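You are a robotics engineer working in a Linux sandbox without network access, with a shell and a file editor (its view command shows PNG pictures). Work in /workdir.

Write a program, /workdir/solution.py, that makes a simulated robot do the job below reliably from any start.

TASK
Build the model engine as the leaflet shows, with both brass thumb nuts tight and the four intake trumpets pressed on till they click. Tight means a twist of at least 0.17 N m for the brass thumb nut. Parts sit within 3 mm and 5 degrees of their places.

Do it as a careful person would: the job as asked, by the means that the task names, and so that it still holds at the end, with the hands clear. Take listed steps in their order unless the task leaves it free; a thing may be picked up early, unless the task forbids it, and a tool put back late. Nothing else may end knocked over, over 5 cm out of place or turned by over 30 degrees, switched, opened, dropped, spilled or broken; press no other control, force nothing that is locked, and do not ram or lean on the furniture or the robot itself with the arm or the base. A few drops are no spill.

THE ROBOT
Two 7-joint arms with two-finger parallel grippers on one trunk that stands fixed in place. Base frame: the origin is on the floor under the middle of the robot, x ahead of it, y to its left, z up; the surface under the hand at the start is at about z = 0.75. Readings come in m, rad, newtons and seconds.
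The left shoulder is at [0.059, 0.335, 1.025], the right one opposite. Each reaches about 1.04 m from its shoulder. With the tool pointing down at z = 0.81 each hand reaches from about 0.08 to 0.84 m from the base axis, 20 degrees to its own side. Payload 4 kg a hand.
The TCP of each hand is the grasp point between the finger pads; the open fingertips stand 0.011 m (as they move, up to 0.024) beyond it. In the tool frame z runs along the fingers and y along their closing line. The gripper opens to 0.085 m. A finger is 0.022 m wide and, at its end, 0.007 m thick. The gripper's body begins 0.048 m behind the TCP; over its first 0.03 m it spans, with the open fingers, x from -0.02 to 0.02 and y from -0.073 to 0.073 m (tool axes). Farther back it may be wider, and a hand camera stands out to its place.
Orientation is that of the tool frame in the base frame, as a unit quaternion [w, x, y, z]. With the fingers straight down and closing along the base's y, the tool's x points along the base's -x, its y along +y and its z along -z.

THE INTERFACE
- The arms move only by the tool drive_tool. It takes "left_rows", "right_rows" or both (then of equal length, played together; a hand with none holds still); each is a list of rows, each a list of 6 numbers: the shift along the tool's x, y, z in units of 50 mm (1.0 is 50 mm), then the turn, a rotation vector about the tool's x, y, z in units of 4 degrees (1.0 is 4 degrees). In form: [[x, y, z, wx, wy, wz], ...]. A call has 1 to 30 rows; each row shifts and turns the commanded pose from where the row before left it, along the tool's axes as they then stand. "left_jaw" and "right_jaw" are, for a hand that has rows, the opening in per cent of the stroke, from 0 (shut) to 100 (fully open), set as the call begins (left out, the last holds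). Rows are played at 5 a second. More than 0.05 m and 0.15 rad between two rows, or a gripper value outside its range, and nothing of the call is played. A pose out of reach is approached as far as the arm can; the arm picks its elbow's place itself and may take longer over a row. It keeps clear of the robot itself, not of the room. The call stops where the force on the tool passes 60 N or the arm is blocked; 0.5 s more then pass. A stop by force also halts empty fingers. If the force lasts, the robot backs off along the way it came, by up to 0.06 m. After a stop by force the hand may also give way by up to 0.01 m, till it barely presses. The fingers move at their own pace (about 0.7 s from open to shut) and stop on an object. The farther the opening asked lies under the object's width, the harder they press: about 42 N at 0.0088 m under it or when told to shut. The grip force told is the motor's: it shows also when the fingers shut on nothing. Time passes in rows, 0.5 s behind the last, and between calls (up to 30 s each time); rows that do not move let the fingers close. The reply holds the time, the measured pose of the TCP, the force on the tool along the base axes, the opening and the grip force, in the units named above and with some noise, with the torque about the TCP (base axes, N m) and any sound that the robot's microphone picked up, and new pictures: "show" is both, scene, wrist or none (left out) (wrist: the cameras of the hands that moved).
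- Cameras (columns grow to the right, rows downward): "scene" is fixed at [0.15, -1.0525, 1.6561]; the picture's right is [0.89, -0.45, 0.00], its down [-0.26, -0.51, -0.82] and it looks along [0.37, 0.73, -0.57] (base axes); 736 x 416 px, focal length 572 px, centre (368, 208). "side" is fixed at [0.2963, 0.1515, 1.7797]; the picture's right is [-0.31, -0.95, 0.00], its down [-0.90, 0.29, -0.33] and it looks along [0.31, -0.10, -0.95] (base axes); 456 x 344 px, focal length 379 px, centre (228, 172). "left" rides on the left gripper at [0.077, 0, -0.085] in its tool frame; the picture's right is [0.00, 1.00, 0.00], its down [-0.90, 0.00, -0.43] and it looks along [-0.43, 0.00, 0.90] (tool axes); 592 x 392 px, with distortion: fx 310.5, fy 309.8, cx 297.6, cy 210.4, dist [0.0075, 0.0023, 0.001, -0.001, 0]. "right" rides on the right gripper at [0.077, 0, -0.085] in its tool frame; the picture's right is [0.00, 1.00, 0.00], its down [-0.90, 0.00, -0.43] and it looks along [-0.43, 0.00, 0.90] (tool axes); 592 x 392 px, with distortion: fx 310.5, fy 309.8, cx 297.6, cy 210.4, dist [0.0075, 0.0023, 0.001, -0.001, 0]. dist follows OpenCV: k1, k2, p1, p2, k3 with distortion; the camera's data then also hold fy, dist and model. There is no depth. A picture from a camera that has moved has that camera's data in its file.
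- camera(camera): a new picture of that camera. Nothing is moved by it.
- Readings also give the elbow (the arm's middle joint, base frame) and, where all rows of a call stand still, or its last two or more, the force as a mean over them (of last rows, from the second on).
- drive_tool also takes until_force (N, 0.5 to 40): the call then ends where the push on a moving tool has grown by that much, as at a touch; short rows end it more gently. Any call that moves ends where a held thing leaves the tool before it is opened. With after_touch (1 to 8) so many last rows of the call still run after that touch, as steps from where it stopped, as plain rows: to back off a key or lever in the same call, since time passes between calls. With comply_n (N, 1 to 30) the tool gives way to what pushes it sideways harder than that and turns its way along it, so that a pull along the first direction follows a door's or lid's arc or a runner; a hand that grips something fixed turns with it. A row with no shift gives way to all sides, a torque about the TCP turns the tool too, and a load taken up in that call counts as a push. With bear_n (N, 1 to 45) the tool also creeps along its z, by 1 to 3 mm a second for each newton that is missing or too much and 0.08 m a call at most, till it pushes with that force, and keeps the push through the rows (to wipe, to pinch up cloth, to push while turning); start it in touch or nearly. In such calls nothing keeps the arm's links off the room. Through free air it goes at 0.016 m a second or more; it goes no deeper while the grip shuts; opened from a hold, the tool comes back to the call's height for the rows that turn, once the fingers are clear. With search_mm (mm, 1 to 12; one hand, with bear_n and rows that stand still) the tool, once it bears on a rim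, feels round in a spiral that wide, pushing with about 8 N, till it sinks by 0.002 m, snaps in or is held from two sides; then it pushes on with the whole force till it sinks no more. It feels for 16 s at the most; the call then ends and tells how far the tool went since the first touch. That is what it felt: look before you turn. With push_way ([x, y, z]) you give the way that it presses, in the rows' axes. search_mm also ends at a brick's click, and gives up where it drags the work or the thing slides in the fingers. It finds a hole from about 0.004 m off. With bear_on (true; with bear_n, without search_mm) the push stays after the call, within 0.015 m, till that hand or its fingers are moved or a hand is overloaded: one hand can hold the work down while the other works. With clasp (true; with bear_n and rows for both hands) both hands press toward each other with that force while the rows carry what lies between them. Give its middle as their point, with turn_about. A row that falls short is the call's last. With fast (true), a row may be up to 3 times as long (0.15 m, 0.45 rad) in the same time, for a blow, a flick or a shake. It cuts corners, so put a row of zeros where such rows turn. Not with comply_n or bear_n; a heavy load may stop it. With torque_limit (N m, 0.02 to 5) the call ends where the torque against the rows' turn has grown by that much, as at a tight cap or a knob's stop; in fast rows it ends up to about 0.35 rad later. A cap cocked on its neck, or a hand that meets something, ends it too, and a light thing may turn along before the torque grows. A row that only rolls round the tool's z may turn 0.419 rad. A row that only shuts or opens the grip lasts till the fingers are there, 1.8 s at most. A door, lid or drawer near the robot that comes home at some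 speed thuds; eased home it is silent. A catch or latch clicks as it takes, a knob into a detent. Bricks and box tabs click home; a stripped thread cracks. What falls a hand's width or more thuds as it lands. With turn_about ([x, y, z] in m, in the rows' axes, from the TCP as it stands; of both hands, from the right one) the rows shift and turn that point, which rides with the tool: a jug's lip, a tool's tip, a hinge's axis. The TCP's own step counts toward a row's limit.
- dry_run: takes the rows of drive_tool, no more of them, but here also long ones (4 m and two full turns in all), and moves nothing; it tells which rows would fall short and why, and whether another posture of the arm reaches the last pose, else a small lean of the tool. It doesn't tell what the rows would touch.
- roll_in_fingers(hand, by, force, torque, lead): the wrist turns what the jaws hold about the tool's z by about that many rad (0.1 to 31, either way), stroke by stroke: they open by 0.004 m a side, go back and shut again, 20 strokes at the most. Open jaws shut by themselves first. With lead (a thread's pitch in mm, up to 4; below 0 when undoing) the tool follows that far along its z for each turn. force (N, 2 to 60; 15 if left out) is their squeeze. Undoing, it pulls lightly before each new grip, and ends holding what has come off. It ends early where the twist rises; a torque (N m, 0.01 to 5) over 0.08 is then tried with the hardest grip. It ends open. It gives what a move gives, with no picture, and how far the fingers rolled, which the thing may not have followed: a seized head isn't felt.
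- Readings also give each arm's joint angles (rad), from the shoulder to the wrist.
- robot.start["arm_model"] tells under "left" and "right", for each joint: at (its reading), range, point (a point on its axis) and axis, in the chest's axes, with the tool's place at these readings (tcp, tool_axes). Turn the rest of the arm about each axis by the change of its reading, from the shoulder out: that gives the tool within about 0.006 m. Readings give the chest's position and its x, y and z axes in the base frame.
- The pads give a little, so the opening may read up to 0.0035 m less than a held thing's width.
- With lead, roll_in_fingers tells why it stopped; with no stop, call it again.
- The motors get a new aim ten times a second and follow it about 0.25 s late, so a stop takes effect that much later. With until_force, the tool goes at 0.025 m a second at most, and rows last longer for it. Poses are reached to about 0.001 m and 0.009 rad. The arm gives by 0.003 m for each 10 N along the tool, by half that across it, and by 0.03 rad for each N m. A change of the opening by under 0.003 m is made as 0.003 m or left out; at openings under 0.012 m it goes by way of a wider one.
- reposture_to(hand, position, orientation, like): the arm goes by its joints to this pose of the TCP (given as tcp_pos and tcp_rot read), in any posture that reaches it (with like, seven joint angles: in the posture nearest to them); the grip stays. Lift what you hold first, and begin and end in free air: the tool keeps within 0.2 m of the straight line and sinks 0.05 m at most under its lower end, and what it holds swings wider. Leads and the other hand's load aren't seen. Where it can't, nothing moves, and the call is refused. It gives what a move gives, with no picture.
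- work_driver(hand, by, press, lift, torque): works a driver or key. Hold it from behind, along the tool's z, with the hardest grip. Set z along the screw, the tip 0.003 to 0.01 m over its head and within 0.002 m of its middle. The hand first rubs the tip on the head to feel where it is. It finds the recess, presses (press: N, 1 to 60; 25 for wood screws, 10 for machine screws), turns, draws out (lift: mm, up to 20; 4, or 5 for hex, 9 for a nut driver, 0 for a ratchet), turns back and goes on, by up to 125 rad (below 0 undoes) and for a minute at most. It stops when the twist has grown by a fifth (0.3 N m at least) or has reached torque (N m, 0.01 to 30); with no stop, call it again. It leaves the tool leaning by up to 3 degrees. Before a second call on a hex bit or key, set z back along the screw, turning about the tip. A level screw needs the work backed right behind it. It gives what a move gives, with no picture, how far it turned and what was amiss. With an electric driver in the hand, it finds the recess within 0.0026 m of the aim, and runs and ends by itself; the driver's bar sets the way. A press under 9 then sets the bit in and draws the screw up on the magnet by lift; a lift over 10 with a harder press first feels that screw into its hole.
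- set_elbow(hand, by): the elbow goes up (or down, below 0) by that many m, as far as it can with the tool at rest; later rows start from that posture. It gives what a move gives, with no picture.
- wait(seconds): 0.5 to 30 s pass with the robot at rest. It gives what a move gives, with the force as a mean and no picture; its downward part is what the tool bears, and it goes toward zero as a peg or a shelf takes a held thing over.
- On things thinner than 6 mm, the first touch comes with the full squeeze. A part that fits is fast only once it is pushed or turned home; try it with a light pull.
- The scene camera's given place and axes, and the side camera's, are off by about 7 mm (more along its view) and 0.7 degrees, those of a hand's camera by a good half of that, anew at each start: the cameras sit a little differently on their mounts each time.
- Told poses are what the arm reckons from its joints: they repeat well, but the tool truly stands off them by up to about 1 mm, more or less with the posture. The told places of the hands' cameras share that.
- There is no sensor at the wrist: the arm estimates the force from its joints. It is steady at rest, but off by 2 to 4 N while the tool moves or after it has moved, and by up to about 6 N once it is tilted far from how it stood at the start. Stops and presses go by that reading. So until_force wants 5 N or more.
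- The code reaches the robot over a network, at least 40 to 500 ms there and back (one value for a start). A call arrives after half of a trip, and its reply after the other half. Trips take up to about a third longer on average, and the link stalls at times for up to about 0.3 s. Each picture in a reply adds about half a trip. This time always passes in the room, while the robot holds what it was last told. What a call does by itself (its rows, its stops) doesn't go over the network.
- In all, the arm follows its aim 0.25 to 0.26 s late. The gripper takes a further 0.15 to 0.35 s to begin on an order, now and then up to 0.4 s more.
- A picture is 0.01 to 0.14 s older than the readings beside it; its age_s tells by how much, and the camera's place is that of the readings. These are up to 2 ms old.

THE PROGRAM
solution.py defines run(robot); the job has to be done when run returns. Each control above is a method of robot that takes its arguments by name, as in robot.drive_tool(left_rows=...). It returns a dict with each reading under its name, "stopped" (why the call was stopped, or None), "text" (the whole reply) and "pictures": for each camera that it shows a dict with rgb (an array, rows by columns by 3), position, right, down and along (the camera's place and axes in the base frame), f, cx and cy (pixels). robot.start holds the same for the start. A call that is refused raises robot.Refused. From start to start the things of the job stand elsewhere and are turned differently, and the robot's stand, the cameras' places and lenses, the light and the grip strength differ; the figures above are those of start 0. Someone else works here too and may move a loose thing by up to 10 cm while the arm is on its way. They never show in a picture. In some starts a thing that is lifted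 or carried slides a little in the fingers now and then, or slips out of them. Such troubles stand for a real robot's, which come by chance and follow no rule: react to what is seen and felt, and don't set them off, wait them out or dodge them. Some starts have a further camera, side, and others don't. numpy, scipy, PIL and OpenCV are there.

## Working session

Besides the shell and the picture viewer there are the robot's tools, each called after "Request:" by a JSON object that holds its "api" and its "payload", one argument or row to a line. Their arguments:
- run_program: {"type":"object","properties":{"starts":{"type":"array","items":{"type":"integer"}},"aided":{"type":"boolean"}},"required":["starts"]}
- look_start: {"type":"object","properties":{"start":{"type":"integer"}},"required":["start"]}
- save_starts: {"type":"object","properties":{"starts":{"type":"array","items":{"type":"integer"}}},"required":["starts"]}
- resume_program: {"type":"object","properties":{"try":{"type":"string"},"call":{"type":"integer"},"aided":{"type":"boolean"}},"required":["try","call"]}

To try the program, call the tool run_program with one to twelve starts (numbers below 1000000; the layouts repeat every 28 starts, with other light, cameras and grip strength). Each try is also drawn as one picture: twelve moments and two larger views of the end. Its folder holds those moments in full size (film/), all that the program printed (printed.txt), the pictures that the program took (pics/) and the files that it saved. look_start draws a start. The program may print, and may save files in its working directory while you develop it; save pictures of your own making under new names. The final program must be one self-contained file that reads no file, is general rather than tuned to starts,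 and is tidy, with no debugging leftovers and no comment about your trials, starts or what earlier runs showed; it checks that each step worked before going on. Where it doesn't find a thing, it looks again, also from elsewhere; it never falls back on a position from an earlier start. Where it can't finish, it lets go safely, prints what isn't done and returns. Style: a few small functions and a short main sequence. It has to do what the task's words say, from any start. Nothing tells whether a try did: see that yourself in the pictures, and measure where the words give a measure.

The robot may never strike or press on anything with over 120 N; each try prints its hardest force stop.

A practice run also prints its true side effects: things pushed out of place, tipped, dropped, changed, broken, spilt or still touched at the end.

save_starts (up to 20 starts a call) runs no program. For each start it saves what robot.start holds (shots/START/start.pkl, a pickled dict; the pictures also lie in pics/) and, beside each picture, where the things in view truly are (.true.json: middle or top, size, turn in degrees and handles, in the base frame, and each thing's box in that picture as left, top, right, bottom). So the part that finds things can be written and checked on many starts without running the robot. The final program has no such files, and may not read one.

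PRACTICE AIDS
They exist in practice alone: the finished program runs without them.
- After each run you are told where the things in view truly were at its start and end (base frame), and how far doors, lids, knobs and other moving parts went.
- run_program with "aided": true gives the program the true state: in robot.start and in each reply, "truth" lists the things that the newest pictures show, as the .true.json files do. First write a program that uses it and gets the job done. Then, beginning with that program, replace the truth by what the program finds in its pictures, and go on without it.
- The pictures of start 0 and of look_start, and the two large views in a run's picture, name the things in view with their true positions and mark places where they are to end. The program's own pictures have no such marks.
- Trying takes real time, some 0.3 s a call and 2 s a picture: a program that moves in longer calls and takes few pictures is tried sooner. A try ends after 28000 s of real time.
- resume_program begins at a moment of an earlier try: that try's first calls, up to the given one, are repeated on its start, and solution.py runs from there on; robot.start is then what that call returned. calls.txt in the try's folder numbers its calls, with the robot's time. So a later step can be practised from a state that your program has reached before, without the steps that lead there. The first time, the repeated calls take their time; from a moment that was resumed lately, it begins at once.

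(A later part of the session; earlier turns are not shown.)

```bash
cd /workdir/dev; cat src/6_shop.py src/7_work.py
```

```text
# ---------------------------------------------------------------- the bench

SURVEY = ((430, 360, 0, 85), (430, 100, 0, 17), (560, 100, 0, 85),  # the left hand's x, y, tilt and opening
          (680, 100, 12, 47), (680, 360, 12, 85), (560, 360, 0, 17))
FOUND = 0.22  # the least match at which a part counts as seen


class Bench:
    """The two hands, and what is known of the engine and of the parts on the table."""

    def __init__(self, robot):
        self.robot = robot
        self.hands = [Hand(robot, "left"), Hand(robot, "right")]
        self.todo = list(STEPS)
        self.built = CRANKCASE.shape  # the engine as far as it stands
        self.engine, self.loose, self.clutter = None, [], np.zeros((0, 3))

    def sweep(self, offset=(0, 0), yaw=0):
        """Pictures of the whole bench, taken with both hands side by side."""
        views = []
        for x, y, tilt, opening in SURVEY:
            routes = [hand.route(frame(x + offset[0], y + offset[1] - 230 * (1 + hand.side), CRUISE - 5, pitch=-tilt)
                                 @ frame(yaw=-yaw * hand.side) @ DOWN) for hand in self.hands]
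            count = max(map(len, routes)) + 1
            for first in range(0, count, 30):
                order = {"show": "wrist"} if first + 30 >= count else {}
                for hand, route in zip(self.hands, routes):
                    poses = (route + route[-1:] * count)[first:min(count, first + 30)]
                    order |= hand.order(poses, None if hand.part else opening)
                reply = self.robot.drive_tool(**order)
                for hand in self.hands:
                    hand.note(reply)
            for hand in self.hands:
                if hand.part:
                    hand.view.blockers.append((hand.part.kind.shape, hand.view.tool @ hand.grip.held))
                views.append(hand.view)
        return views

    def calibrate(self, views):
        own = [[view for view in views if view.hand is hand] for hand in self.hands]
        for hand, its in zip(self.hands, own):
            hand.wood = np.median([view.hue[::4, ::4] for view in its], axis=(0, 1, 2))
            find_mount(hand, its)
        case = candidates(CRANKCASE, self.built, PlanView(views, BENCH), 1)[0][1]
        for hand, its in zip(self.hands, own):
            calibrate(hand, its, self.built, fit(self.built, case.pose, its))

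    def locate(self, views):
        """Finds the engine and the loose parts in the views."""
        wanted = Counter([CRANKCASE] + [step.kind for step in self.todo])
        wanted -= Counter(hand.part.kind for hand in self.hands if hand.part)
        found, shapes = [], []
        for kind in KINDS:
            if kind in (CRANKCASE, HEAD, CRANKSHAFT, CAMSHAFT):
                plan = PlanView(views, BENCH, list(shapes))
            shape = self.built if kind is CRANKCASE else kind.shape
            for score, part in candidates(kind, shape, plan, wanted[kind]) if wanted[kind] else []:
                points = moved(part.pose, shape.skin)
                overlap = max((np.mean(other.gap(moved(inv(pose), points)) < 1) for other, pose in shapes), default=0)
                if wanted[kind] and score > FOUND and overlap < 0.2:
                    found.append(part)
                    shapes.append((shape, part.pose))
                    wanted[kind] -= 1
        self.engine = next((part for part in found if part.kind is CRANKCASE), None)
        self.loose = [part for part in found if part.kind is not CRANKCASE]
        self.clutter = PlanView(views, BENCH, shapes).clutter()

    def survey(self):
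        """Looks over the bench, and again from elsewhere while the next step lacks something."""
        views = []
        for offset, yaw in (((0, 0), 0), ((-70, 110), 30), ((-70, -110), 30)):
            views += self.sweep(offset, yaw)
            if self.hands[0].mount is MOUNT:
                self.calibrate(views)
            self.locate(views)
            if self.engine and self.parts(self.todo[0].kind):
                break

    def parts(self, kind):
        """The part in hand, or else the loose ones of this kind."""
        return [hand.part for hand in self.hands if hand.part] or [part for part in self.loose if part.kind is kind]

    def things(self, but=()):
        return [(self.built, self.engine.pose)] + [(part.kind.shape, part.pose) for part in self.loose if part not in but]

    def cloud(self, but=()):
        return np.vstack([self.clutter] + [moved(pose, shape.skin) for shape, pose in self.things(but)])

    def takes(self, kind):
        """(part, cost, hand, grip, turn) for the ways to have a part of this kind in hand."""
        held = [(hand.part, 0, hand, hand.grip, None) for hand in self.hands if hand.part]
        return held or [(part, *way) for part in self.parts(kind)
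                        for way in ways_to_take(self.hands, part, self.cloud([part]))]

    def seatings(self, step, takes):
        """Plans that bring a part straight to the step's seat."""
        seats, cloud = frame(*step.seat) @ step.kind.twins, self.cloud(self.parts(step.kind))

        def put(hand, grip):
            tools = self.engine.pose @ shifted(seats, short_of_seat(step, grip, seats[0]) * Z) @ inv(grip.held)
            return effort(hand, tools, grip.width + 6, cloud) if grip.final else (np.inf, 0)

        return transfers(takes, self.engine.pose @ seats, put)

    def stagings(self, kind, takes):
        """Plans that put a part down where, and as, it is handier to take."""
        plans, cloud = [], self.cloud()
        for rank, lie in enumerate(kind.lies[:2 if kind is TRUMPET else 1]):
            goals = np.array([place @ twin for place in clear_places(kind, lie, cloud) for twin in kind.twins])
            if len(goals):
                plans += transfers(takes, goals, lambda hand, grip: effort(
                    hand, goals @ inv(grip.held), grip.width + SPARE, cloud), lie, REGRIP * (rank + 1))
        return plans

    def choose(self, step):
        """The cheapest plan for the step that the arm can follow; the other hand is parked for it."""
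        takes = self.takes(step.kind)
        plans = self.seatings(step, takes)
        if not plans or min(plan.cost for plan in plans) > REGRIP + 8:
            least = min((plan.cost for plan in self.seatings(step, [
                (None, 0, *way, None) for way in product(self.hands, step.kind.grips)])), default=0)
            plans += [replace(plan, cost=plan.cost + least) for plan in self.stagings(step.kind, takes)]
        for plan in sorted(plans, key=lambda plan: plan.cost)[:25]:
            hand = plan.hand
            self.hands[hand is self.hands[0]].park()
            fetch = [] if hand.part else [hand.high(plan.pick), plan.pick, hand.high(plan.pick)]
            if hand.can_follow(hand.high(hand.pose), *fetch, hand.high(plan.place), plan.place):
                return plan
        raise Trouble(f"no {step.kind.name} is in sight and within reach")

    def spot(self, part, view):
        """Refits a part on the table to a close view, and returns how much that changed its pose."""
        shape, before, others = part.kind.shape, part.pose, self.things([part])
        level = before @ inv(part.lie.pose)
        guesses = [level @ flip @ part.lie.pose for flip in FLIPS[:1 + (part.kind is TRUMPET)]]
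        pose = best_fit(shape, guesses, [view], part.lie.play, others, level, 0)[1]
        if match(shape, pose, [view], others) < FOUND:
            raise Trouble(f"the {part.kind.name} is not where it was")
        part.pose = shifted(pose, max(0, TABLE - moved(pose, shape.skin)[:, 2].min()) * Z)
        return norm(as_step(inv(before) @ part.pose))

    def tool_at(self, hand, seat, height):
        """The tool's pose with the part in hand over its seat, at this height."""
        return self.engine.pose @ shifted(seat, (height - seat[2, 3]) * Z) @ inv(hand.grip.held)

    def check_held(self, view):
        """Refits the part in hand, which may have slid in the fingers."""
        hand = view.hand
        hand.check_hold()
        guesses = [shifted(view.tool @ hand.grip.held, -by * Z) for by in (0, 5, 10)]
        score, pose = best_fit(hand.part.kind.shape, guesses, [view], (0.7, 0.5, 2, 1, 2, 0.5), (), view.tool)
        hand.grip = replace(hand.grip, held=inv(view.tool) @ pose)
        view.blockers.append((hand.part.kind.shape, pose))

    def check_engine(self, views, others=()):
        pose = fit(self.built, self.engine.pose, views, (5, 5, 0.7, 0.1, 0.1, 2), others)
        if likeness(self.built, pose, views, others) < 0.15:
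            raise Trouble("the engine is not where it was")
        self.engine.pose = pose

    def check(self, views):
        self.check_held(views[-1])
        self.check_engine(views)

    def confirm(self, step, seat, view):
        """Counts the step as done if the view shows its part in the seat."""
        shape = step.kind.shape
        self.check_engine([view], [(shape, self.engine.pose @ seat)])
        guesses = [self.engine.pose @ shifted(seat, up * Z) for up in (0, 5, 10)]
        score, pose = best_fit(shape, guesses, [view], (1, 1, 6, 1, 2, 1), self.things()[:1], self.engine.pose)
        self.built = self.built.joined(shape, seat[:3, 3])
        self.todo.remove(step)
        return score, as_step(inv(self.engine.pose @ seat) @ pose)


# ---------------------------------------------------------------- the work

NUDGES = ((0, 0), (0, 0), (1, 0), (-1, 0), (0, 1), (0, -1))  # tried in turn where a part does not go in
PROUD = {NUT: 6.4, TRUMPET: 2}  # how far above its seat a part rests before it is turned or pressed home
TIGHT = 0.3                     # N m


def take(bench, plan):
    """Picks the plan's part up; returns False if it turned out to need another plan."""
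    hand, part, width = plan.hand, plan.part, plan.grip.width
    hand.travel(backed(plan.pick, 55), opening=width + SPARE, look=True)
    if bench.spot(part, hand.view) > 8:
        return False
    hand.settle(backed(plan.pick, 35), 1.5)
    if hand.lower(plan.pick[2, 3], way=upward(plan.pick)) > 2.5:
        raise Trouble(f"the hand met something on its way to the {part.kind.name}")
    hand.settle(plan.pick, 1)
    held = inv(hand.pose) @ plan.pick @ plan.grip.held
    held[1, 3] = plan.grip.held[1, 3]
    hand.jaws(width - 12)
    if abs(hand.width - width) > 4:
        hand.jaws(max(hand.width, width) + SPARE)
        raise Trouble(f"the fingers did not find the {part.kind.name}")
    hand.part, hand.grip = part, replace(plan.grip, held=held)
    bench.loose.remove(part)
    hand.rise(55)
    hand.check_hold()
    return True


def let_go(hand, spare):
    """Opens the fingers, lifts the hand off and takes a picture of what it leaves."""
    hand.ease()
    hand.jaws(hand.width + spare)
    hand.part = None
    hand.rise(60, look=True)


def set_down(bench, plan):
    """Puts the part in hand down on the table, by feel."""
    hand, part = plan.hand, plan.hand.part
    hand.travel(shifted(plan.goal, 35 * Z) @ inv(hand.grip.held), look=True)
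    bench.check_held(hand.view)
    tool = plan.goal @ inv(hand.grip.held)
    hand.settle(shifted(tool, 25 * Z), 1.5)
    if hand.lower(tool[2, 3] - 2, 6) > 6:
        raise Trouble(f"the {part.kind.name} met something as it was put down")
    hand.check_hold()
    part.lie, part.pose = plan.lie, plan.goal
    bench.loose.append(part)
    let_go(hand, SPARE)


def line_up(bench, hand, step, seat):
    """Brings the part in hand just over its seat, looking at it and at the engine on the way."""
    clear = OVER_STUDS + 6 - step.kind.shape.skin[:, 2].min()
    hover = bench.tool_at(hand, seat, clear)
    hand.travel(min((hover @ frame(y=y) for y in both(step.aside)), key=hand.strain), look=True)
    views = [hand.view]
    bench.check(views)
    hand.settle(bench.tool_at(hand, seat, clear), 1)
    if hand.lower(bench.tool_at(hand, seat, step.entry)[2, 3]) > 2.5:
        raise Trouble(f"the {step.kind.name} met something on its way down")
    return views


def sink(hand, height):
    """Lowers the part in hand for as long as it yields; returns how far above the TCP's height it ends."""
    left = np.inf
    for _ in range(4):
        before, left = left, hand.lower(height, 15)
        hand.check_hold()
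        if left < 5 or left > before - 1:
            break
    return left


def press(hand):
    """Pushes the trumpet in hand down till it clicks; returns whether it did."""
    for _ in range(9):
        if hand.clicked or hand.push > 36:
            break
        hand.drive(hand.line(-3.5 * Z, 2))
    hand.ease()
    return hand.clicked


def feed(bench, hand, step, seat, views):
    """Lowers the part into its seat, or as near to it as the fingers can go."""
    drop = short_of_seat(step, hand.grip, seat)
    goal, beyond = seat[2, 3] + drop + PROUD.get(step.kind, 0), 0 if drop else 3
    for offset in NUDGES:
        hand.drive([hand.aim], look=True)
        bench.check(views + [hand.view])
        hand.settle(shifted(bench.tool_at(hand, seat, step.entry), (*offset, 0)))
        hand.clicked = False
        left = sink(hand, bench.tool_at(hand, seat, goal - beyond)[2, 3]) - beyond
        if left < 2.5 and (step.kind is not TRUMPET or press(hand)):
            return
        hand.ease()
        hand.drive(hand.line((step.entry - goal - left) * Z, 8))
    hand.grip = replace(hand.grip, final=False)
    raise Trouble(f"the {step.kind.name} does not go into its seat")


def tighten(bench, hand, seat):
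    """Runs a nut down its thread and tightens it."""
    hand.ease()
    hand.jaws(hand.width + 8)
    axis = frame(*(bench.engine.pose @ seat)[:2, 3], hand.pose[2, 3])
    tool = axis @ frame(yaw=hand.bearing(axis) + hand.side * np.mean(ROLL)) @ DOWN
    hand.go(tool)
    hand.settle(tool)
    for _ in range(6):
        hand.note(bench.robot.roll_in_fingers(hand=hand.name, by=20, lead=1.0, torque=TIGHT))
        hand.aim = hand.pose
        if "rose to the torque" in hand.reply["text"]:
            return
    raise Trouble("the thumb nut does not come tight")


def advance(bench, step):
    """Brings a part one move nearer to the step's seat."""
    plan = bench.choose(step)
    hand, seat = plan.hand, inv(bench.engine.pose) @ plan.goal
    if not hand.part and not take(bench, plan):
        return
    if plan.lie:
        return set_down(bench, plan)
    feed(bench, hand, step, seat, line_up(bench, hand, step, seat))
    if step.kind is NUT:
        tighten(bench, hand, seat)
    let_go(hand, 8)
    bench.confirm(step, seat, hand.view)


def look_afresh(bench):
    """Lifts both hands clear and looks over the bench."""
    for hand in bench.hands:
        if hand.pose[2, 3] < CRUISE - 50:
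            hand.rise(CRUISE - 40 - hand.pose[2, 3])
        hand.go(hand.high(hand.pose))
    bench.survey()


def complete(bench, step):
    """Works at a step till it is done, with a fresh look after each trouble; returns whether it is."""
    troubles = 0
    for _ in range(14):
        try:
            if not bench.engine or not bench.parts(step.kind):
                look_afresh(bench)
            advance(bench, step)
        except (Trouble, bench.robot.Refused) as trouble:
            print(f"Trouble: {trouble}")
            bench.engine, troubles = None, troubles + 1
        if step not in bench.todo or troubles > 5:
            break
    return step not in bench.todo


def run(robot):
    bench = Bench(robot)
    for step in STEPS:
        if not complete(bench, step):
            break
    for hand in bench.hands:
        hand.park()
    print("Not done: " + ", ".join(step.kind.name for step in bench.todo) if bench.todo else "The engine is built.")
```

```bash
cd /workdir/dev; for f in log.py rec.py ov.py tv.py pic.py t_off.py t_smoke.py ed.py build.py t_find.py; do echo "#### $f"; cat $f; done; cat ../solution.py
```

```text
#### log.py
"""dev logging around the program's functions; use: E=load(); watch(E); E.run(robot)"""
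import sys,time,pickle,types,numpy as np,shutil
from rec import *
np.set_printoptions(precision=1,suppress=True,linewidth=220,floatmode='fixed')
def load(f='/workdir/dev/engine.py'):
    E=types.ModuleType('engine'); sys.modules['engine']=E; s=open(f).read(); open('engine_used.py','w').write(s); exec(compile(s,'engine_used.py','exec'),vars(E)); return E
def A(v): return '['+' '.join('%.1f'%x for x in np.ravel(v))+']'
def watch(E,robot,n=0):
    R=Rec(robot,n); G=types.SimpleNamespace(b=None,lik=[],mat=[],R=R)
    LOG=open('log.txt','w')
    def say(*a): print('%4d %4.0f'%(R.n,R.last['t']),*a,flush=True,file=LOG)
    E.print=lambda *a:say('PRINT',*a)
    def hook(k,kw,r):
        t=r['text']
        if k=='dry_run':
            if 'fall short' in t: say('   dry:',t[t.index('fall short')+11:][:110])
            return
        extra=[l for l in t.split('\n') if not l.startswith(('t:','left_','right_','chest','left joints','right joints','stopped in row','picture'))and l.strip()]
        if extra or (r['stopped'] and 'as much as was asked' not in r['stopped']): say('   TEXT:',str(r['stopped'])[:120],'|',' / '.join(extra)[:260])
    R.hook=hook
    def wrap(o,name,before=None,after=None):
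        f=getattr(o,name)
        def g(*a,**k):
            t=time.process_time(); G.lik.clear(); s=before(*a,**k) if before else None
            try: r=f(*a,**k)
            except E.Trouble as e:
                say('   !!',name,e,A(100*np.array(G.lik[-4:])),A(100*np.array(G.mat[-1:]))); raise
            if after: after(s,r,time.process_time()-t,*a,**k)
            return r
        setattr(o,name,g)
    for nm,L in (('likeness',G.lik),('match',G.mat)):
        def mk(f,L):
            def g(*a,**k): r=f(*a,**k); L.append(r); del L[:-8]; return r
            return g
        setattr(E,nm,mk(getattr(E,nm),L))
    def cp(b,name=''):
        pickle.dump(state(b,E),open('state_%d.pkl'%R.n,'wb'))
    G.cp=cp; G.say=say
    inv,st=np.linalg.inv,E.as_step
    pc=lambda L:'/'.join('%d'%(100*x) for x in L)
    wrap(E.Bench,'locate',after=lambda s,r,t,b,v:(say('LOCATE %.0fs'%t,'engine',b.engine and A(np.r_[b.engine.pose[:2,3],E.heading(b.engine.pose[:3,0])]),dict(E.Counter(p.kind.name[-5:] for p in b.loose))),cp(b)))
    def ch(s,p,t,b,step):
        tilt=lambda T:np.degrees(np.arccos(min(1,-T[2,2])))
        say('PLAN',step.kind.name,p.hand.name[0],'cost %.0f'%p.cost,'held' if p.hand.part else 'from %s tilt %.0f'%(A(p.part.pose[:3,3]-(0,0,750)),tilt(p.pick)),'-> '+('stage%d %s'%(p.part.kind.lies.index(p.lie),A(p.goal[:2,3])) if p.lie else 'seat'),'tilt %.0f'%tilt(p.place),'%.1fs'%t)
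    wrap(E.Bench,'choose',before=lambda b,step:cp(b),after=ch)
    wrap(E.Bench,'spot',before=lambda b,p,v:p.pose,after=lambda s,r,t,b,p,v:say('  spot',pc(G.lik),'m',pc(G.mat[-1:]),A(st(inv(s)@p.pose))))
    wrap(E,'take',after=lambda s,r,t,b,p:r and say('  took w %.1f'%p.hand.width))
    wrap(E.Bench,'check_held',before=lambda b,v:v.hand.grip.held,after=lambda s,r,t,b,v:say('  held',pc(G.lik),A(np.r_[(v.hand.grip.held-s)[:3,3],st(v.hand.grip.held@inv(s))[3:]]),'w %.1f'%v.hand.width))
    wrap(E.Bench,'check_engine',before=lambda b,*a:b.engine.pose,after=lambda s,r,t,b,*a:say('  eng',pc(G.lik),A(st(inv(s)@b.engine.pose)[[0,1,2,5]])))
    def low(s,r,t,h,*a,**k):
        b=G.b; w=A((inv(b.engine.pose)@h.pose@h.grip.held)[:3,3]) if h.part else ''
        if h.part or r>1.5: say('  lower left %.1f'%r,w,'F',A(h.reply[h.name+'_wrist_force']),'STOP' if h.reply['stopped'] else '')
    wrap(E.Hand,'lower',after=low)
    wrap(E.Bench,'confirm',after=lambda s,r,t,b,step,*a:(say('  SEATED' if step not in b.todo else '  NOT SEATED',step.kind.name,pc(G.lik[-3:]),r and A(r[1])),cp(b)))
    wrap(E,'feed',before=lambda b,*a:cp(b),after=lambda s,r,t,b,*a:cp(b))
    init=E.Bench.__init__
    def ini(b,robot): init(b,robot); G.b=b
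    E.Bench.__init__=ini
    return G
def resumed(E,robot,run,n):
    G=watch(E,robot,n); b=E.Bench(G.R); restore(b,pickle.load(open('/workdir/runs/%s/state_%d.pkl'%(run,n),'rb')),E); return G,b
#### rec.py
"""dev recorder: wraps the robot, keeps every call and reply (pictures as png)"""
import pickle,cv2,numpy as np,time
def pack(r):
    r=dict(r); r['pictures']={k:{**p,'rgb':cv2.imencode('.png',p['rgb'],[cv2.IMWRITE_PNG_COMPRESSION,1])[1].tobytes()} for k,p in (r.get('pictures') or {}).items() if k in('left','right')}; return r
def unpack(r):
    r=dict(r); r['pictures']={k:{**p,'rgb':cv2.imdecode(np.frombuffer(p['rgb'],np.uint8),1)} for k,p in r['pictures'].items()}; return r
class Rec:
    def __init__(s,robot,n=0):
        s.r=robot; s.start=robot.start; s.Refused=robot.Refused; s.n=n; s.f=open('calls.pkl','wb'); pickle.dump((n,'start',{},pack(robot.start)),s.f); s.last=robot.start; s.truth={}; s.hook=None
    def __getattr__(s,k):
        def call(**kw):
            r=getattr(s.r,k)(**kw); s.n+=1; pickle.dump((s.n,k,kw,pack(r)),s.f); s.f.flush()
            if k!='dry_run': s.last=r
            if r.get('truth'): s.truth=r['truth']
            if s.hook: s.hook(k,kw,r)
            return r
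        return call
def read(d):
    out=[]
    with open(d+'/calls.pkl','rb') as f:
        while True:
            try: out.append(pickle.load(f))
            except (EOFError,pickle.UnpicklingError): return out
def state(b,E):
    P=lambda p:p and (p.kind.name,p.pose,p.kind.lies.index(p.lie))
    return dict(v=2,todo=[E.STEPS.index(s) for s in b.todo],engine=P(b.engine),loose=[P(p) for p in b.loose],clutter=b.clutter.astype(np.float32),
      hands=[dict(mount=h.mount,wood=h.wood,skew=h.skew,aim=h.aim,grip=h.grip and (h.grip.held,h.grip.width,h.grip.final),part=P(h.part)) for h in b.hands])
def restore(b,S,E):
    K={k.name:k for k in E.KINDS}
    def P(p):
        if not p: return None
        k=K[p[0]]; return E.Part(k,k.lies[p[2]] if 'v' in S else k.lies[int(p[0]=='intake trumpet' and p[1][2,2]<.5)],p[1])
    b.todo=[E.STEPS[i] for i in S.get('todo',range(9,15))]; b.built=E.CRANKCASE.shape
    for s in E.STEPS:
        if s not in b.todo: b.built=b.built.joined(s.kind.shape,s.seat)
    b.engine=P(S['engine']); b.loose=[P(p) for p in S['loose']]; b.clutter=S['clutter']
    for h,d in zip(b.hands,S['hands']):
        vars(h).update(d); h.part=P(d['part']); h.grip=d.get('grip') and E.Grip(*d['grip']); h.note({**b.robot.start,'pictures':{}})
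#### ov.py
"""offline: bench and view at a recorded call"""
from tv import *
from rec import *
class FR:
    def __init__(s,start): s.start=start
_C={}
def calls(run):
    d=glob.glob('/workdir/runs/%s*'%run)[0]
    if d not in _C: _C.clear(); _C[d]={c[0]:c for c in read(d)}
    return d,_C[d]
def bench_at(run,n,state=None):
    d,C=calls(run); ns=sorted(int(f.split('_')[-1][:-4]) for f in glob.glob(d+'/state_*.pkl'))
    k=state or max([m for m in ns if m<=n] or ns[:1]); r=unpack(C[n][3]); b=Bench(FR(r)); restore(b,pickle.load(open(d+'/state_%d.pkl'%k,'rb')),E)
    for h in b.hands: h.view=None; h.note(r)
    return b,([h.view for h in b.hands if h.view]+[None])[0]
def truth(run,n,name): return [t for t in calls(run)[1][n][3].get('truth',[]) if name in t['name']]
def sweep_at(run,n):
    """bench (state at LOCATE call n) and the views of the sweep that ended there"""
    d,C=calls(run); b,_=bench_at(run,n,n); V=[]
    for k in [k for k in sorted(C) if 0<k<=n and len(C[k][3].get('pictures',{}))==2][-6:]:
        r=unpack(C[k][3])
        for h in b.hands: h.note(r); V.append(h.view)
    T={}
    for k in sorted(C):
        if k<=n:
            for t in C[k][3].get('truth',[]) if k>n-12 else []: T[t['name'],tuple(np.round(t['centre'],2))]=t
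    return b,V,list(T.values())
#### tv.py
"""offline helpers"""
import pickle,glob,time,sys,os
exec(open('/workdir/dev/build.py').read())
from engine import *
import engine as E
from mont import montage,label
class FH:
    def __init__(s,name): s.name=name; s.mount=MOUNT.copy(); s.width=85
def load(f):
    D=pickle.load(open(f,'rb')); H={h:FH(h) for h in ('left','right')}; V=[]
    for s in D['shots']:
        H[s['hand']].width=s['w']*1000; V.append(View(s['pic'],H[s['hand']]))
    for h in H.values(): h.wood=np.median([v.hue[::4,::4] for v in V if v.hand is h],axis=(0,1,2))
    return H,V,D['truth']
def files(): return sorted(glob.glob('/workdir/runs/*/survey.pkl'))
def draw(view,items,sc=2,crop=True,others=()):
    im=cv2.resize(np.clip(view.image,0,255).astype(np.uint8)[:,:,::-1],None,fx=sc,fy=sc,interpolation=cv2.INTER_CUBIC); A=[]
    for k,(shape,pose) in enumerate(items):
        e=view.edges(shape,pose,others) if len(shape.solids) else (shape.marks[:,:3],shape.marks[:,3:6])
        if not len(e[0]): continue
        uv=view.trace(e,pose)[0]; A.append(uv)
        for u in uv: cv2.circle(im,(int((u[0]*sc+(sc-1)/2)*8),int((u[1]*sc+(sc-1)/2)*8)),7,[(0,255,0),(255,0,255),(255,255,0)][k%3],-1,cv2.LINE_AA,3)
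    if crop and A:
        A=np.vstack(A); lo=np.maximum(A.min(0)*sc-30,0).astype(int); hi=(A.max(0)*sc+30).astype(int); im=im[lo[1]:hi[1],lo[0]:hi[0]]
    return np.ascontiguousarray(im[::-1,::-1])
def show(ims,cols,w=1600,name='a'):
    im=montage(ims,cols); f=min(1,w/im.shape[1],1400/im.shape[0]); cv2.imwrite(f'/workdir/view/{name}.png',cv2.resize(im,None,fx=f,fy=f,interpolation=cv2.INTER_AREA))
np.set_printoptions(precision=2,suppress=True,linewidth=200)
TN={'crankcase':'engine crankcase','thumb nut':'brass thumb nut'}
CEN={'crankcase':(0,0,69.5),'cylinder block':(0,0,20),'cylinder head':(0,-10.5,16.5),'cam cover':(0,0,12),'crankshaft':(0.5,0,0),'camshaft':(0,0,0),'cylinder liner':(0,0,14),'thumb nut':(0,0,7.5),'intake trumpet':(0,0,21)}
def terr(kind,pose,T):
    c=moved(pose,CEN[kind.name]); ts=[t for t in T if t['name']==TN.get(kind.name,kind.name)]
    if not ts: return np.ones(3)*999,999,None
    t=min(ts,key=lambda t:norm(np.array(t['centre'])*1000-c)); d=c-np.array(t['centre'])*1000
    if kind.name=='intake trumpet': a=heading(pose[:3,2])+90-t['yaw'] if t['tilt']>45 else (0 if pose[2,2]>.9 else 90)
    elif kind.name in('cylinder liner','thumb nut'): a=0
    else: a=heading(pose[:3,0])-t['yaw']
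    m=180 if kind.name in('cylinder block','cam cover','camshaft') else 360
    return d,(a+m/2)%m-m/2,t
def calibrated(f):
    H,V,T=load(f); cf=f.replace('survey.pkl','mounts.pkl')
    if not os.path.exists(cf):
        for h in H.values():
            vs=[v for v in V if v.hand is h]; find_mount(h,vs); c=T[0]
            p,s=fit(CRANKCASE.shape,frame(c['centre'][0]*1000,c['centre'][1]*1000,TABLE,c['yaw']),vs,reaches=(8,5,3,2,2)); calibrate(h,vs,CRANKCASE.shape,p)
        pickle.dump({k:h.mount for k,h in H.items()},open(cf,'wb'))
    for k,m in pickle.load(open(cf,'rb')).items(): H[k].mount=m
    return H,V,T
#### pic.py
"""pic.py RUN cols call[:hand] ... : raw wrist pictures"""
import sys,cv2,numpy as np,glob
from rec import *
from mont import montage,label
d=glob.glob('/workdir/runs/%s*'%sys.argv[1])[0]; C={c[0]:c for c in read(d)}; ims=[]
for a in sys.argv[3:]:
    r=unpack(C[int(a)][3])
    for k,p in r['pictures'].items(): ims.append(label(np.ascontiguousarray(p['rgb'][::-1,::-1,::-1]),a+k[0]))
cv2.imwrite('/workdir/view/a.png',montage(ims,int(sys.argv[2])))
#### t_off.py
import sys,os; sys.path.insert(0,'/workdir/dev'); os.makedirs('/tmp/off',exist_ok=True); os.chdir('/tmp/off')
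from log import *
E=load()
class FR:
    Refused=KeyError
    def __init__(s,r): s.start=r
    def dry_run(s,**k): return {'text':'ok'}
run,n=sys.argv[1],int(sys.argv[2])
C={c[0]:c for c in read('/workdir/runs/'+run)}
G,b=resumed(E,FR(unpack(C[n][3])),run,n)
E.Hand.park=lambda h:None
print([(p.kind.name,A(p.pose[:3,3]),A(p.pose[:3,2])) for p in b.loose])
for s in b.todo:
    p=b.choose(s); 
    if p.lie:
        p.part.pose,p.part.lie=p.goal,p.lie; p=b.choose(s)
        if p.lie: p.part.pose,p.part.lie=p.goal,p.lie; p=b.choose(s)
    b.loose.remove(p.part); b.built=b.built.joined(s.kind.shape,s.seat)
#### t_smoke.py
import sys,os; sys.path.insert(0,'/workdir/dev'); os.makedirs('/tmp/off',exist_ok=True); os.chdir('/tmp/off')
from log import *
E=load(); C=read('/workdir/runs/'+sys.argv[1]); P=[c for c in C[1:] if len(c[3].get('pictures',{}))==2]
class FR:
    Refused=KeyError
    def __init__(s): s.start=s.last=unpack(C[0][3])
    def dry_run(s,**k): return {'text':'ok'}
    def drive_tool(s,**k):
        if k.get('show')=='wrist': s.last=unpack(P.pop(0)[3]); return s.last
        return {**s.last,'pictures':{}}
G=watch(E,FR()); b=E.Bench(G.R); t=time.time(); b.survey(); print(time.time()-t)
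E.Hand.park=lambda h:None
for s in b.todo:
    for k in range(3):
        p=b.choose(s)
        if not p.lie: break
        p.part.pose,p.part.lie=p.goal,p.lie
    b.loose.remove(p.part); b.built=b.built.joined(s.kind.shape,s.seat)
#### ed.py
class Ed:
    def __init__(s,f): s.f=f if '/' in f else '/workdir/dev/src/'+f; s.s=open(s.f).read()
    def rep(s,a,b,n=1):
        assert s.s.count(a)==n or (n==0 and a in s.s),(s.s.count(a),a)
        s.s=s.s.replace(a,b); return s
    def between(s,a,b,new):
        i=s.s.index(a); j=s.s.index(b,i+1) if b else len(s.s)
        s.s=s.s[:i]+new+s.s[j:]; return s
    def save(s): open(s.f,'w').write(s.s)
#### build.py
import glob
open('/workdir/dev/engine.py','w').write(''.join(open(f).read() for f in sorted(glob.glob('/workdir/dev/src/*.py'))))
#### t_find.py
from tv import *
for f in [files()[int(i)] for i in sys.argv[1:]]:
    H,V,T=calibrated(f); oth=[]
    for kind in KINDS:
        if kind in(CRANKCASE,HEAD,CRANKSHAFT,CAMSHAFT): plan=PlanView(V,BENCH,list(oth))
        C=candidates(kind,plan)
        good={};bad=[]
        for s,p in C:
            d,a,tt=terr(kind,p,T)
            if norm(d)<6 and (abs(a)<10 or kind is TRUMPET): good.setdefault(id(tt),round(s,2))
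            else: bad.append((s,norm(d)))
        if kind.count==1 and C: oth.append((kind.shape,C[0][1]))
        w=min(good.values()) if len(good)==kind.count else -1; b=(bad+[(0,0)])[0]
        print(kind.name.replace(' ','_'),'%d/%d%s'%(100*w,100*b[0],'n' if b[1]<40 else ''))
import sys; sys.path.insert(0,'/workdir/dev')
from log import *
def run(robot):
    E=load(); G=watch(E,robot); E.run(G.R)
```

```bash
cd /workdir/runs; for s in 1 4; do echo "== $s"; cat 015_start$s/log.txt 2>/dev/null | grep -v "eng \|held " | cut -c1-190 | head -70; ls 015_start$s | head -30 | tr '\n' ' '; done
```

```text
== 1
calls.pkl calls.txt engine_used.py film film.png pics printed.txt solution.py state_103.pkl state_113.pkl state_118.pkl state_120.pkl state_136.pkl state_148.pkl state_160.pkl state_172.pkl state_18.pkl state_184.pkl state_22.pkl state_24.pkl state_35.pkl state_46.pkl state_52.pkl state_55.pkl state_65.pkl state_71.pkl state_73.pkl state_85.pkl state_9.pkl state_97.pkl == 4
calls.pkl calls.txt engine_used.py film film.png pics printed.txt solution.py state_111.pkl state_123.pkl state_20.pkl state_26.pkl state_28.pkl state_38.pkl state_44.pkl state_47.pkl state_55.pkl state_61.pkl state_63.pkl state_75.pkl state_8.pkl state_87.pkl state_99.pkl 
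```

View /workdir/start0/pics/000_scene.png

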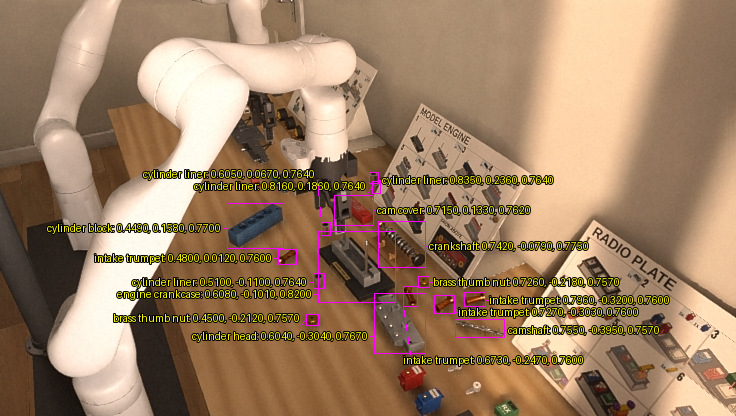

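```bash
cd /workdir/runs; for s in 1 4; do echo "== $s"; cat 015_start$s/printed.txt | grep -v "eng \|held " | cut -c1-170 | head -60; done
```

```text
== 1
   9   24 LOCATE 37s engine [595.1 120.5 -89.9] {'block': 1, 'cover': 1, ' head': 1, 'shaft': 2, 'umpet': 4, 'liner': 2, 'b nut': 2}
  11   57 PLAN crankshaft l cost 9 from [745.3 110.6 23.9] tilt 20 -> seat tilt 0 0.2s
  12   62   spot 59/59 m 99 [-0.0 0.6 1.4 -0.0 -0.5 -0.1]
  16   68   took w 23.7
  18   75   lower left -0.2 [-0.4 0.0 63.5] F [-1.2 -2.2 -0.6] 
  22   79   lower left 0.2 [0.3 -0.3 49.4] F [-0.5 -0.6 -1.5] 
  24   82   SEATED crankshaft 52/52/27 [-0.7 -0.1 -1.2 -0.0 0.5 -0.4]
  25   82 PLAN cylinder block l cost 4 from [553.9 391.0 0.2] tilt 0 -> seat tilt 0 0.1s
  26   86    !! spot the cylinder block is not where it was [-4.5 -4.5] [-2.6]
  26   86    !! take the cylinder block is not where it was [-4.5 -4.5] [-2.6]
Trouble: the cylinder block is not where it was
  35  104 LOCATE 28s engine [595.0 120.4 -89.9] {'block': 1, 'cover': 1, ' head': 1, 'shaft': 1, 'umpet': 4, 'liner': 2, 'b nut': 2}
  37  136 PLAN cylinder block l cost 4 from [468.6 401.4 0.2] tilt 0 -> seat tilt 0 0.1s
  38  142   spot 79/79 m 79 [-0.6 -0.2 0.0 0.0 0.0 -0.1]
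  42  148   took w 35.8
  46  154   lower left -0.4 [0.2 0.5 143.6] F [0.7 -1.4 -0.6] 
  52  164   lower left 3.5 [-0.0 0.3 44.2] F [0.9 0.3 5.4] 
  55  168   SEATED cylinder block 79/79/79 [-0.2 0.3 0.7 -0.2 0.1 -0.2]
  56  168 PLAN cylinder liner l cost 7 from [598.7 298.9 0.1] tilt 10 -> seat tilt 10 0.4s
  57  171   spot 65/65 m 35 [0.6 0.1 -0.0 -0.0 0.0 0.0]
  61  176   took w 24.0
  65  184   lower left -0.1 [-42.3 -0.0 89.5] F [0.5 -1.3 -0.4] 
  71  190   lower left -1.1 [-41.9 0.2 67.7] F [-0.1 -0.2 -1.3] 
  73  193   SEATED cylinder liner 78/79/25 [-0.0 0.2 0.1 -0.3 0.3 0.0]
  75  197 PLAN cylinder liner r cost 8 from [663.9 -382.9 -0.0] tilt 20 -> seat tilt 20 0.2s
  76  200    !! spot the cylinder liner is not where it was [19.4 19.4] [10.1]
  76  200    !! take the cylinder liner is not where it was [19.4 19.4] [10.1]
Trouble: the cylinder liner is not where it was
  85  218 LOCATE 27s engine [595.1 120.7 -90.1] {'cover': 1, ' head': 1, 'shaft': 1, 'umpet': 4, 'liner': 1, 'b nut': 2}
  87  248 PLAN cylinder liner r cost 8 from [664.1 -382.4 -0.0] tilt 20 -> seat tilt 20 0.2s
  88  253    !! spot the cylinder liner is not where it was [15.2 15.2] [7.9]
  88  253    !! take the cylinder liner is not where it was [15.2 15.2] [7.9]
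Trouble: the cylinder liner is not where it was
  97  272 LOCATE 23s engine [595.3 120.4 -90.2] {'cover': 1, ' head': 1, 'shaft': 1, 'umpet': 4, 'b nut': 2}
 103  308 LOCATE 44s engine [595.3 120.3 -90.2] {'cover': 1, ' head': 1, 'shaft': 1, 'umpet': 4, 'liner': 2, 'b nut': 2}
 105  342 PLAN cylinder liner l cost 7 from [422.2 83.9 -0.0] tilt 10 -> seat tilt 10 1.0s
 106  345   spot 69/69 m 55 [0.7 0.3 0.0 0.0 0.0 0.0]
 110  351   took w 24.0
 113  358   lower left 0.4 [-13.8 0.2 90.1] F [-0.6 -1.8 1.4] 
 118  363   lower left 0.3 [-14.3 1.0 67.2] F [-1.7 -1.5 0.3] 
 120  366   SEATED cylinder liner 78/77/28 [0.2 -0.1 0.3 -0.0 0.3 -0.0]
 122  370 PLAN cylinder liner r cost 11 from [568.3 -313.3 0.0] tilt 20 -> seat tilt 20 0.9s
 123  376   spot 28/28 m 28 [1.7 2.0 0.0 0.0 -0.0 0.0]
 127  382    !! take the fingers did not find the cylinder liner [] [28.8]
Trouble: the fingers did not find the cylinder liner
 136  403 LOCATE 27s engine [595.1 120.6 -90.1] {'cover': 1, ' head': 1, 'shaft': 1, 'umpet': 4, 'liner': 2, 'b nut': 2}
 138  433 PLAN cylinder liner r cost 7 from [663.8 -382.8 -0.0] tilt 20 -> seat tilt 20 0.7s
 139  438    !! spot the cylinder liner is not where it was [16.3 16.3] [8.5]
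 139  438    !! take the cylinder liner is not where it was [16.3 16.3] [8.5]
Trouble: the cylinder liner is not where it was
 148  457 LOCATE 26s engine [595.1 120.4 -90.1] {'cover': 1, ' head': 1, 'shaft': 1, 'umpet': 4, 'liner': 1, 'b nut': 2}
 150  485 PLAN cylinder liner r cost 7 from [663.8 -382.5 0.0] tilt 20 -> seat tilt 20 0.2s
 151  490    !! spot the cylinder liner is not where it was [19.5 19.5] [10.1]
 151  490    !! take the cylinder liner is not where it was [19.5 19.5] [10.1]
Trouble: the cylinder liner is not where it was
 160  508 LOCATE 27s engine [595.1 120.6 -90.0] {'cover': 1, ' head': 1, 'shaft': 1, 'umpet': 4, 'liner': 1, 'b nut': 2}
 162  537 PLAN cylinder liner r cost 7 from [663.9 -382.9 -0.0] tilt 20 -> seat tilt 20 0.2s
 163  542    !! spot the cylinder liner is not where it was [17.2 17.2] [8.9]
 163  542    !! take the cylinder liner is not where it was [17.2 17.2] [8.9]
Trouble: the cylinder liner is not where it was
== 4
   8   14 LOCATE 38s engine [595.3 20.5 -89.9] {'block': 1, 'cover': 1, ' head': 1, 'shaft': 2, 'umpet': 4, 'liner': 4, 'b nut': 2}
  10   47 PLAN crankshaft r cost 9 from [747.1 15.1 24.0] tilt 30 -> seat tilt 0 0.2s
  11   51   spot 55/55 m 75 [2.0 -2.0 -0.9 0.0 -0.4 0.4]
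  17   60   took w 23.9
  20   68   lower left 0.5 [0.4 0.6 64.2] F [0.4 1.2 -1.9] 
  26   74   lower left -0.6 [-0.7 0.2 51.1] F [-1.3 0.3 -2.2] 
  28   77   SEATED crankshaft 54/54/21 [-0.7 -0.3 0.5 -0.0 0.5 -0.1]
  30   81 PLAN cylinder block l cost 4 from [475.7 217.8 -0.1] tilt 0 -> seat tilt 0 0.1s
  31   84   spot 76/76 m 76 [0.2 -0.1 0.1 0.0 0.0 0.2]
  35   89   took w 35.9
  38   95   lower left 0.4 [0.2 -0.2 144.4] F [0.2 -0.5 -1.0] 
  44  104   lower left 4.4 [0.8 0.5 45.1] F [-1.7 2.2 6.3] 
  47  107   SEATED cylinder block 76/76/76 [-0.1 0.2 1.8 -0.1 0.3 0.2]
  48  107 PLAN cylinder liner l cost 7 from [542.7 353.6 0.0] tilt 20 -> seat tilt 20 0.5s
  49  112   spot 74/74 m 65 [-0.1 -0.2 -0.0 0.0 0.0 0.0]
  53  117   took w 23.5
  55  124   lower left -1.0 [-41.7 -0.8 88.7] F [1.0 -1.4 3.2] 
  61  129   lower left -0.8 [-42.4 0.1 68.2] F [0.8 -1.1 0.9] 
  63  132   SEATED cylinder liner 72/74/76 [0.1 0.3 0.9 -0.3 0.4 -0.0]
  65  136 PLAN cylinder liner r cost 8 from [659.7 -480.0 0.0] tilt 20 -> seat tilt 20 0.6s
  66  141    !! spot the cylinder liner is not where it was [1.4 1.4] [0.7]
  66  141    !! take the cylinder liner is not where it was [1.4 1.4] [0.7]
Trouble: the cylinder liner is not where it was
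  75  160 LOCATE 27s engine [595.3 20.8 -89.9] {'cover': 1, ' head': 1, 'shaft': 1, 'umpet': 4, 'liner': 3, 'b nut': 2}
  77  190 PLAN cylinder liner r cost 8 from [659.5 -480.6 0.0] tilt 20 -> seat tilt 20 0.6s
  78  197    !! spot the cylinder liner is not where it was [0.3 0.3] [0.2]
  78  197    !! take the cylinder liner is not where it was [0.3 0.3] [0.2]
Trouble: the cylinder liner is not where it was
  87  217 LOCATE 27s engine [593.5 20.6 -91.3] {'cover': 1, ' head': 1, 'shaft': 1, 'umpet': 4, 'liner': 3, 'b nut': 2}
  89  248 PLAN cylinder liner r cost 8 from [663.4 -479.7 -0.0] tilt 20 -> seat tilt 20 0.5s
  90  254    !! spot the cylinder liner is not where it was [0.3 0.3] [0.2]
  90  254    !! take the cylinder liner is not where it was [0.3 0.3] [0.2]
Trouble: the cylinder liner is not where it was
  99  274 LOCATE 24s engine [594.0 20.7 -91.3] {'cover': 1, ' head': 1, 'shaft': 1, 'umpet': 4, 'liner': 3, 'b nut': 2}
 101  301 PLAN cylinder liner r cost 7 from [663.7 -480.3 -0.0] tilt 20 -> seat tilt 20 0.4s
 102  306    !! spot the cylinder liner is not where it was [18.9 18.9] [9.7]
 102  306    !! take the cylinder liner is not where it was [18.9 18.9] [9.7]
Trouble: the cylinder liner is not where it was
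 111  324 LOCATE 28s engine [593.8 20.5 -91.2] {'cover': 1, ' head': 1, 'shaft': 1, 'umpet': 4, 'liner': 3, 'b nut': 2}
 113  355 PLAN cylinder liner r cost 7 from [663.6 -479.9 -0.0] tilt 20 -> seat tilt 20 0.4s
 114  361    !! spot the cylinder liner is not where it was [18.0 18.0] [9.4]
 114  361    !! take the cylinder liner is not where it was [18.0 18.0] [9.4]
Trouble: the cylinder liner is not where it was
 123  379 LOCATE 27s engine [595.5 20.8 -89.9] {'cover': 1, ' head': 1, 'shaft': 1, 'umpet': 4, 'liner': 3, 'b nut': 2}
 125  409 PLAN cylinder liner r cost 8 from [659.2 -480.4 -0.0] tilt 20 -> seat tilt 20 0.5s
 126  416    !! spot the cylinder liner is not where it was [-0.7 -0.7] [-0.4]
 126  416    !! take the cylinder liner is not where it was [-0.7 -0.7] [-0.4]
Trouble: the cylinder liner is not where it was
Not done: cylinder liner, cylinder liner, cylinder liner, cylinder head, camshaft, cam cover, thumb nut, thumb nut, intake trumpet, intake trumpet, intake trumpet, intake
```

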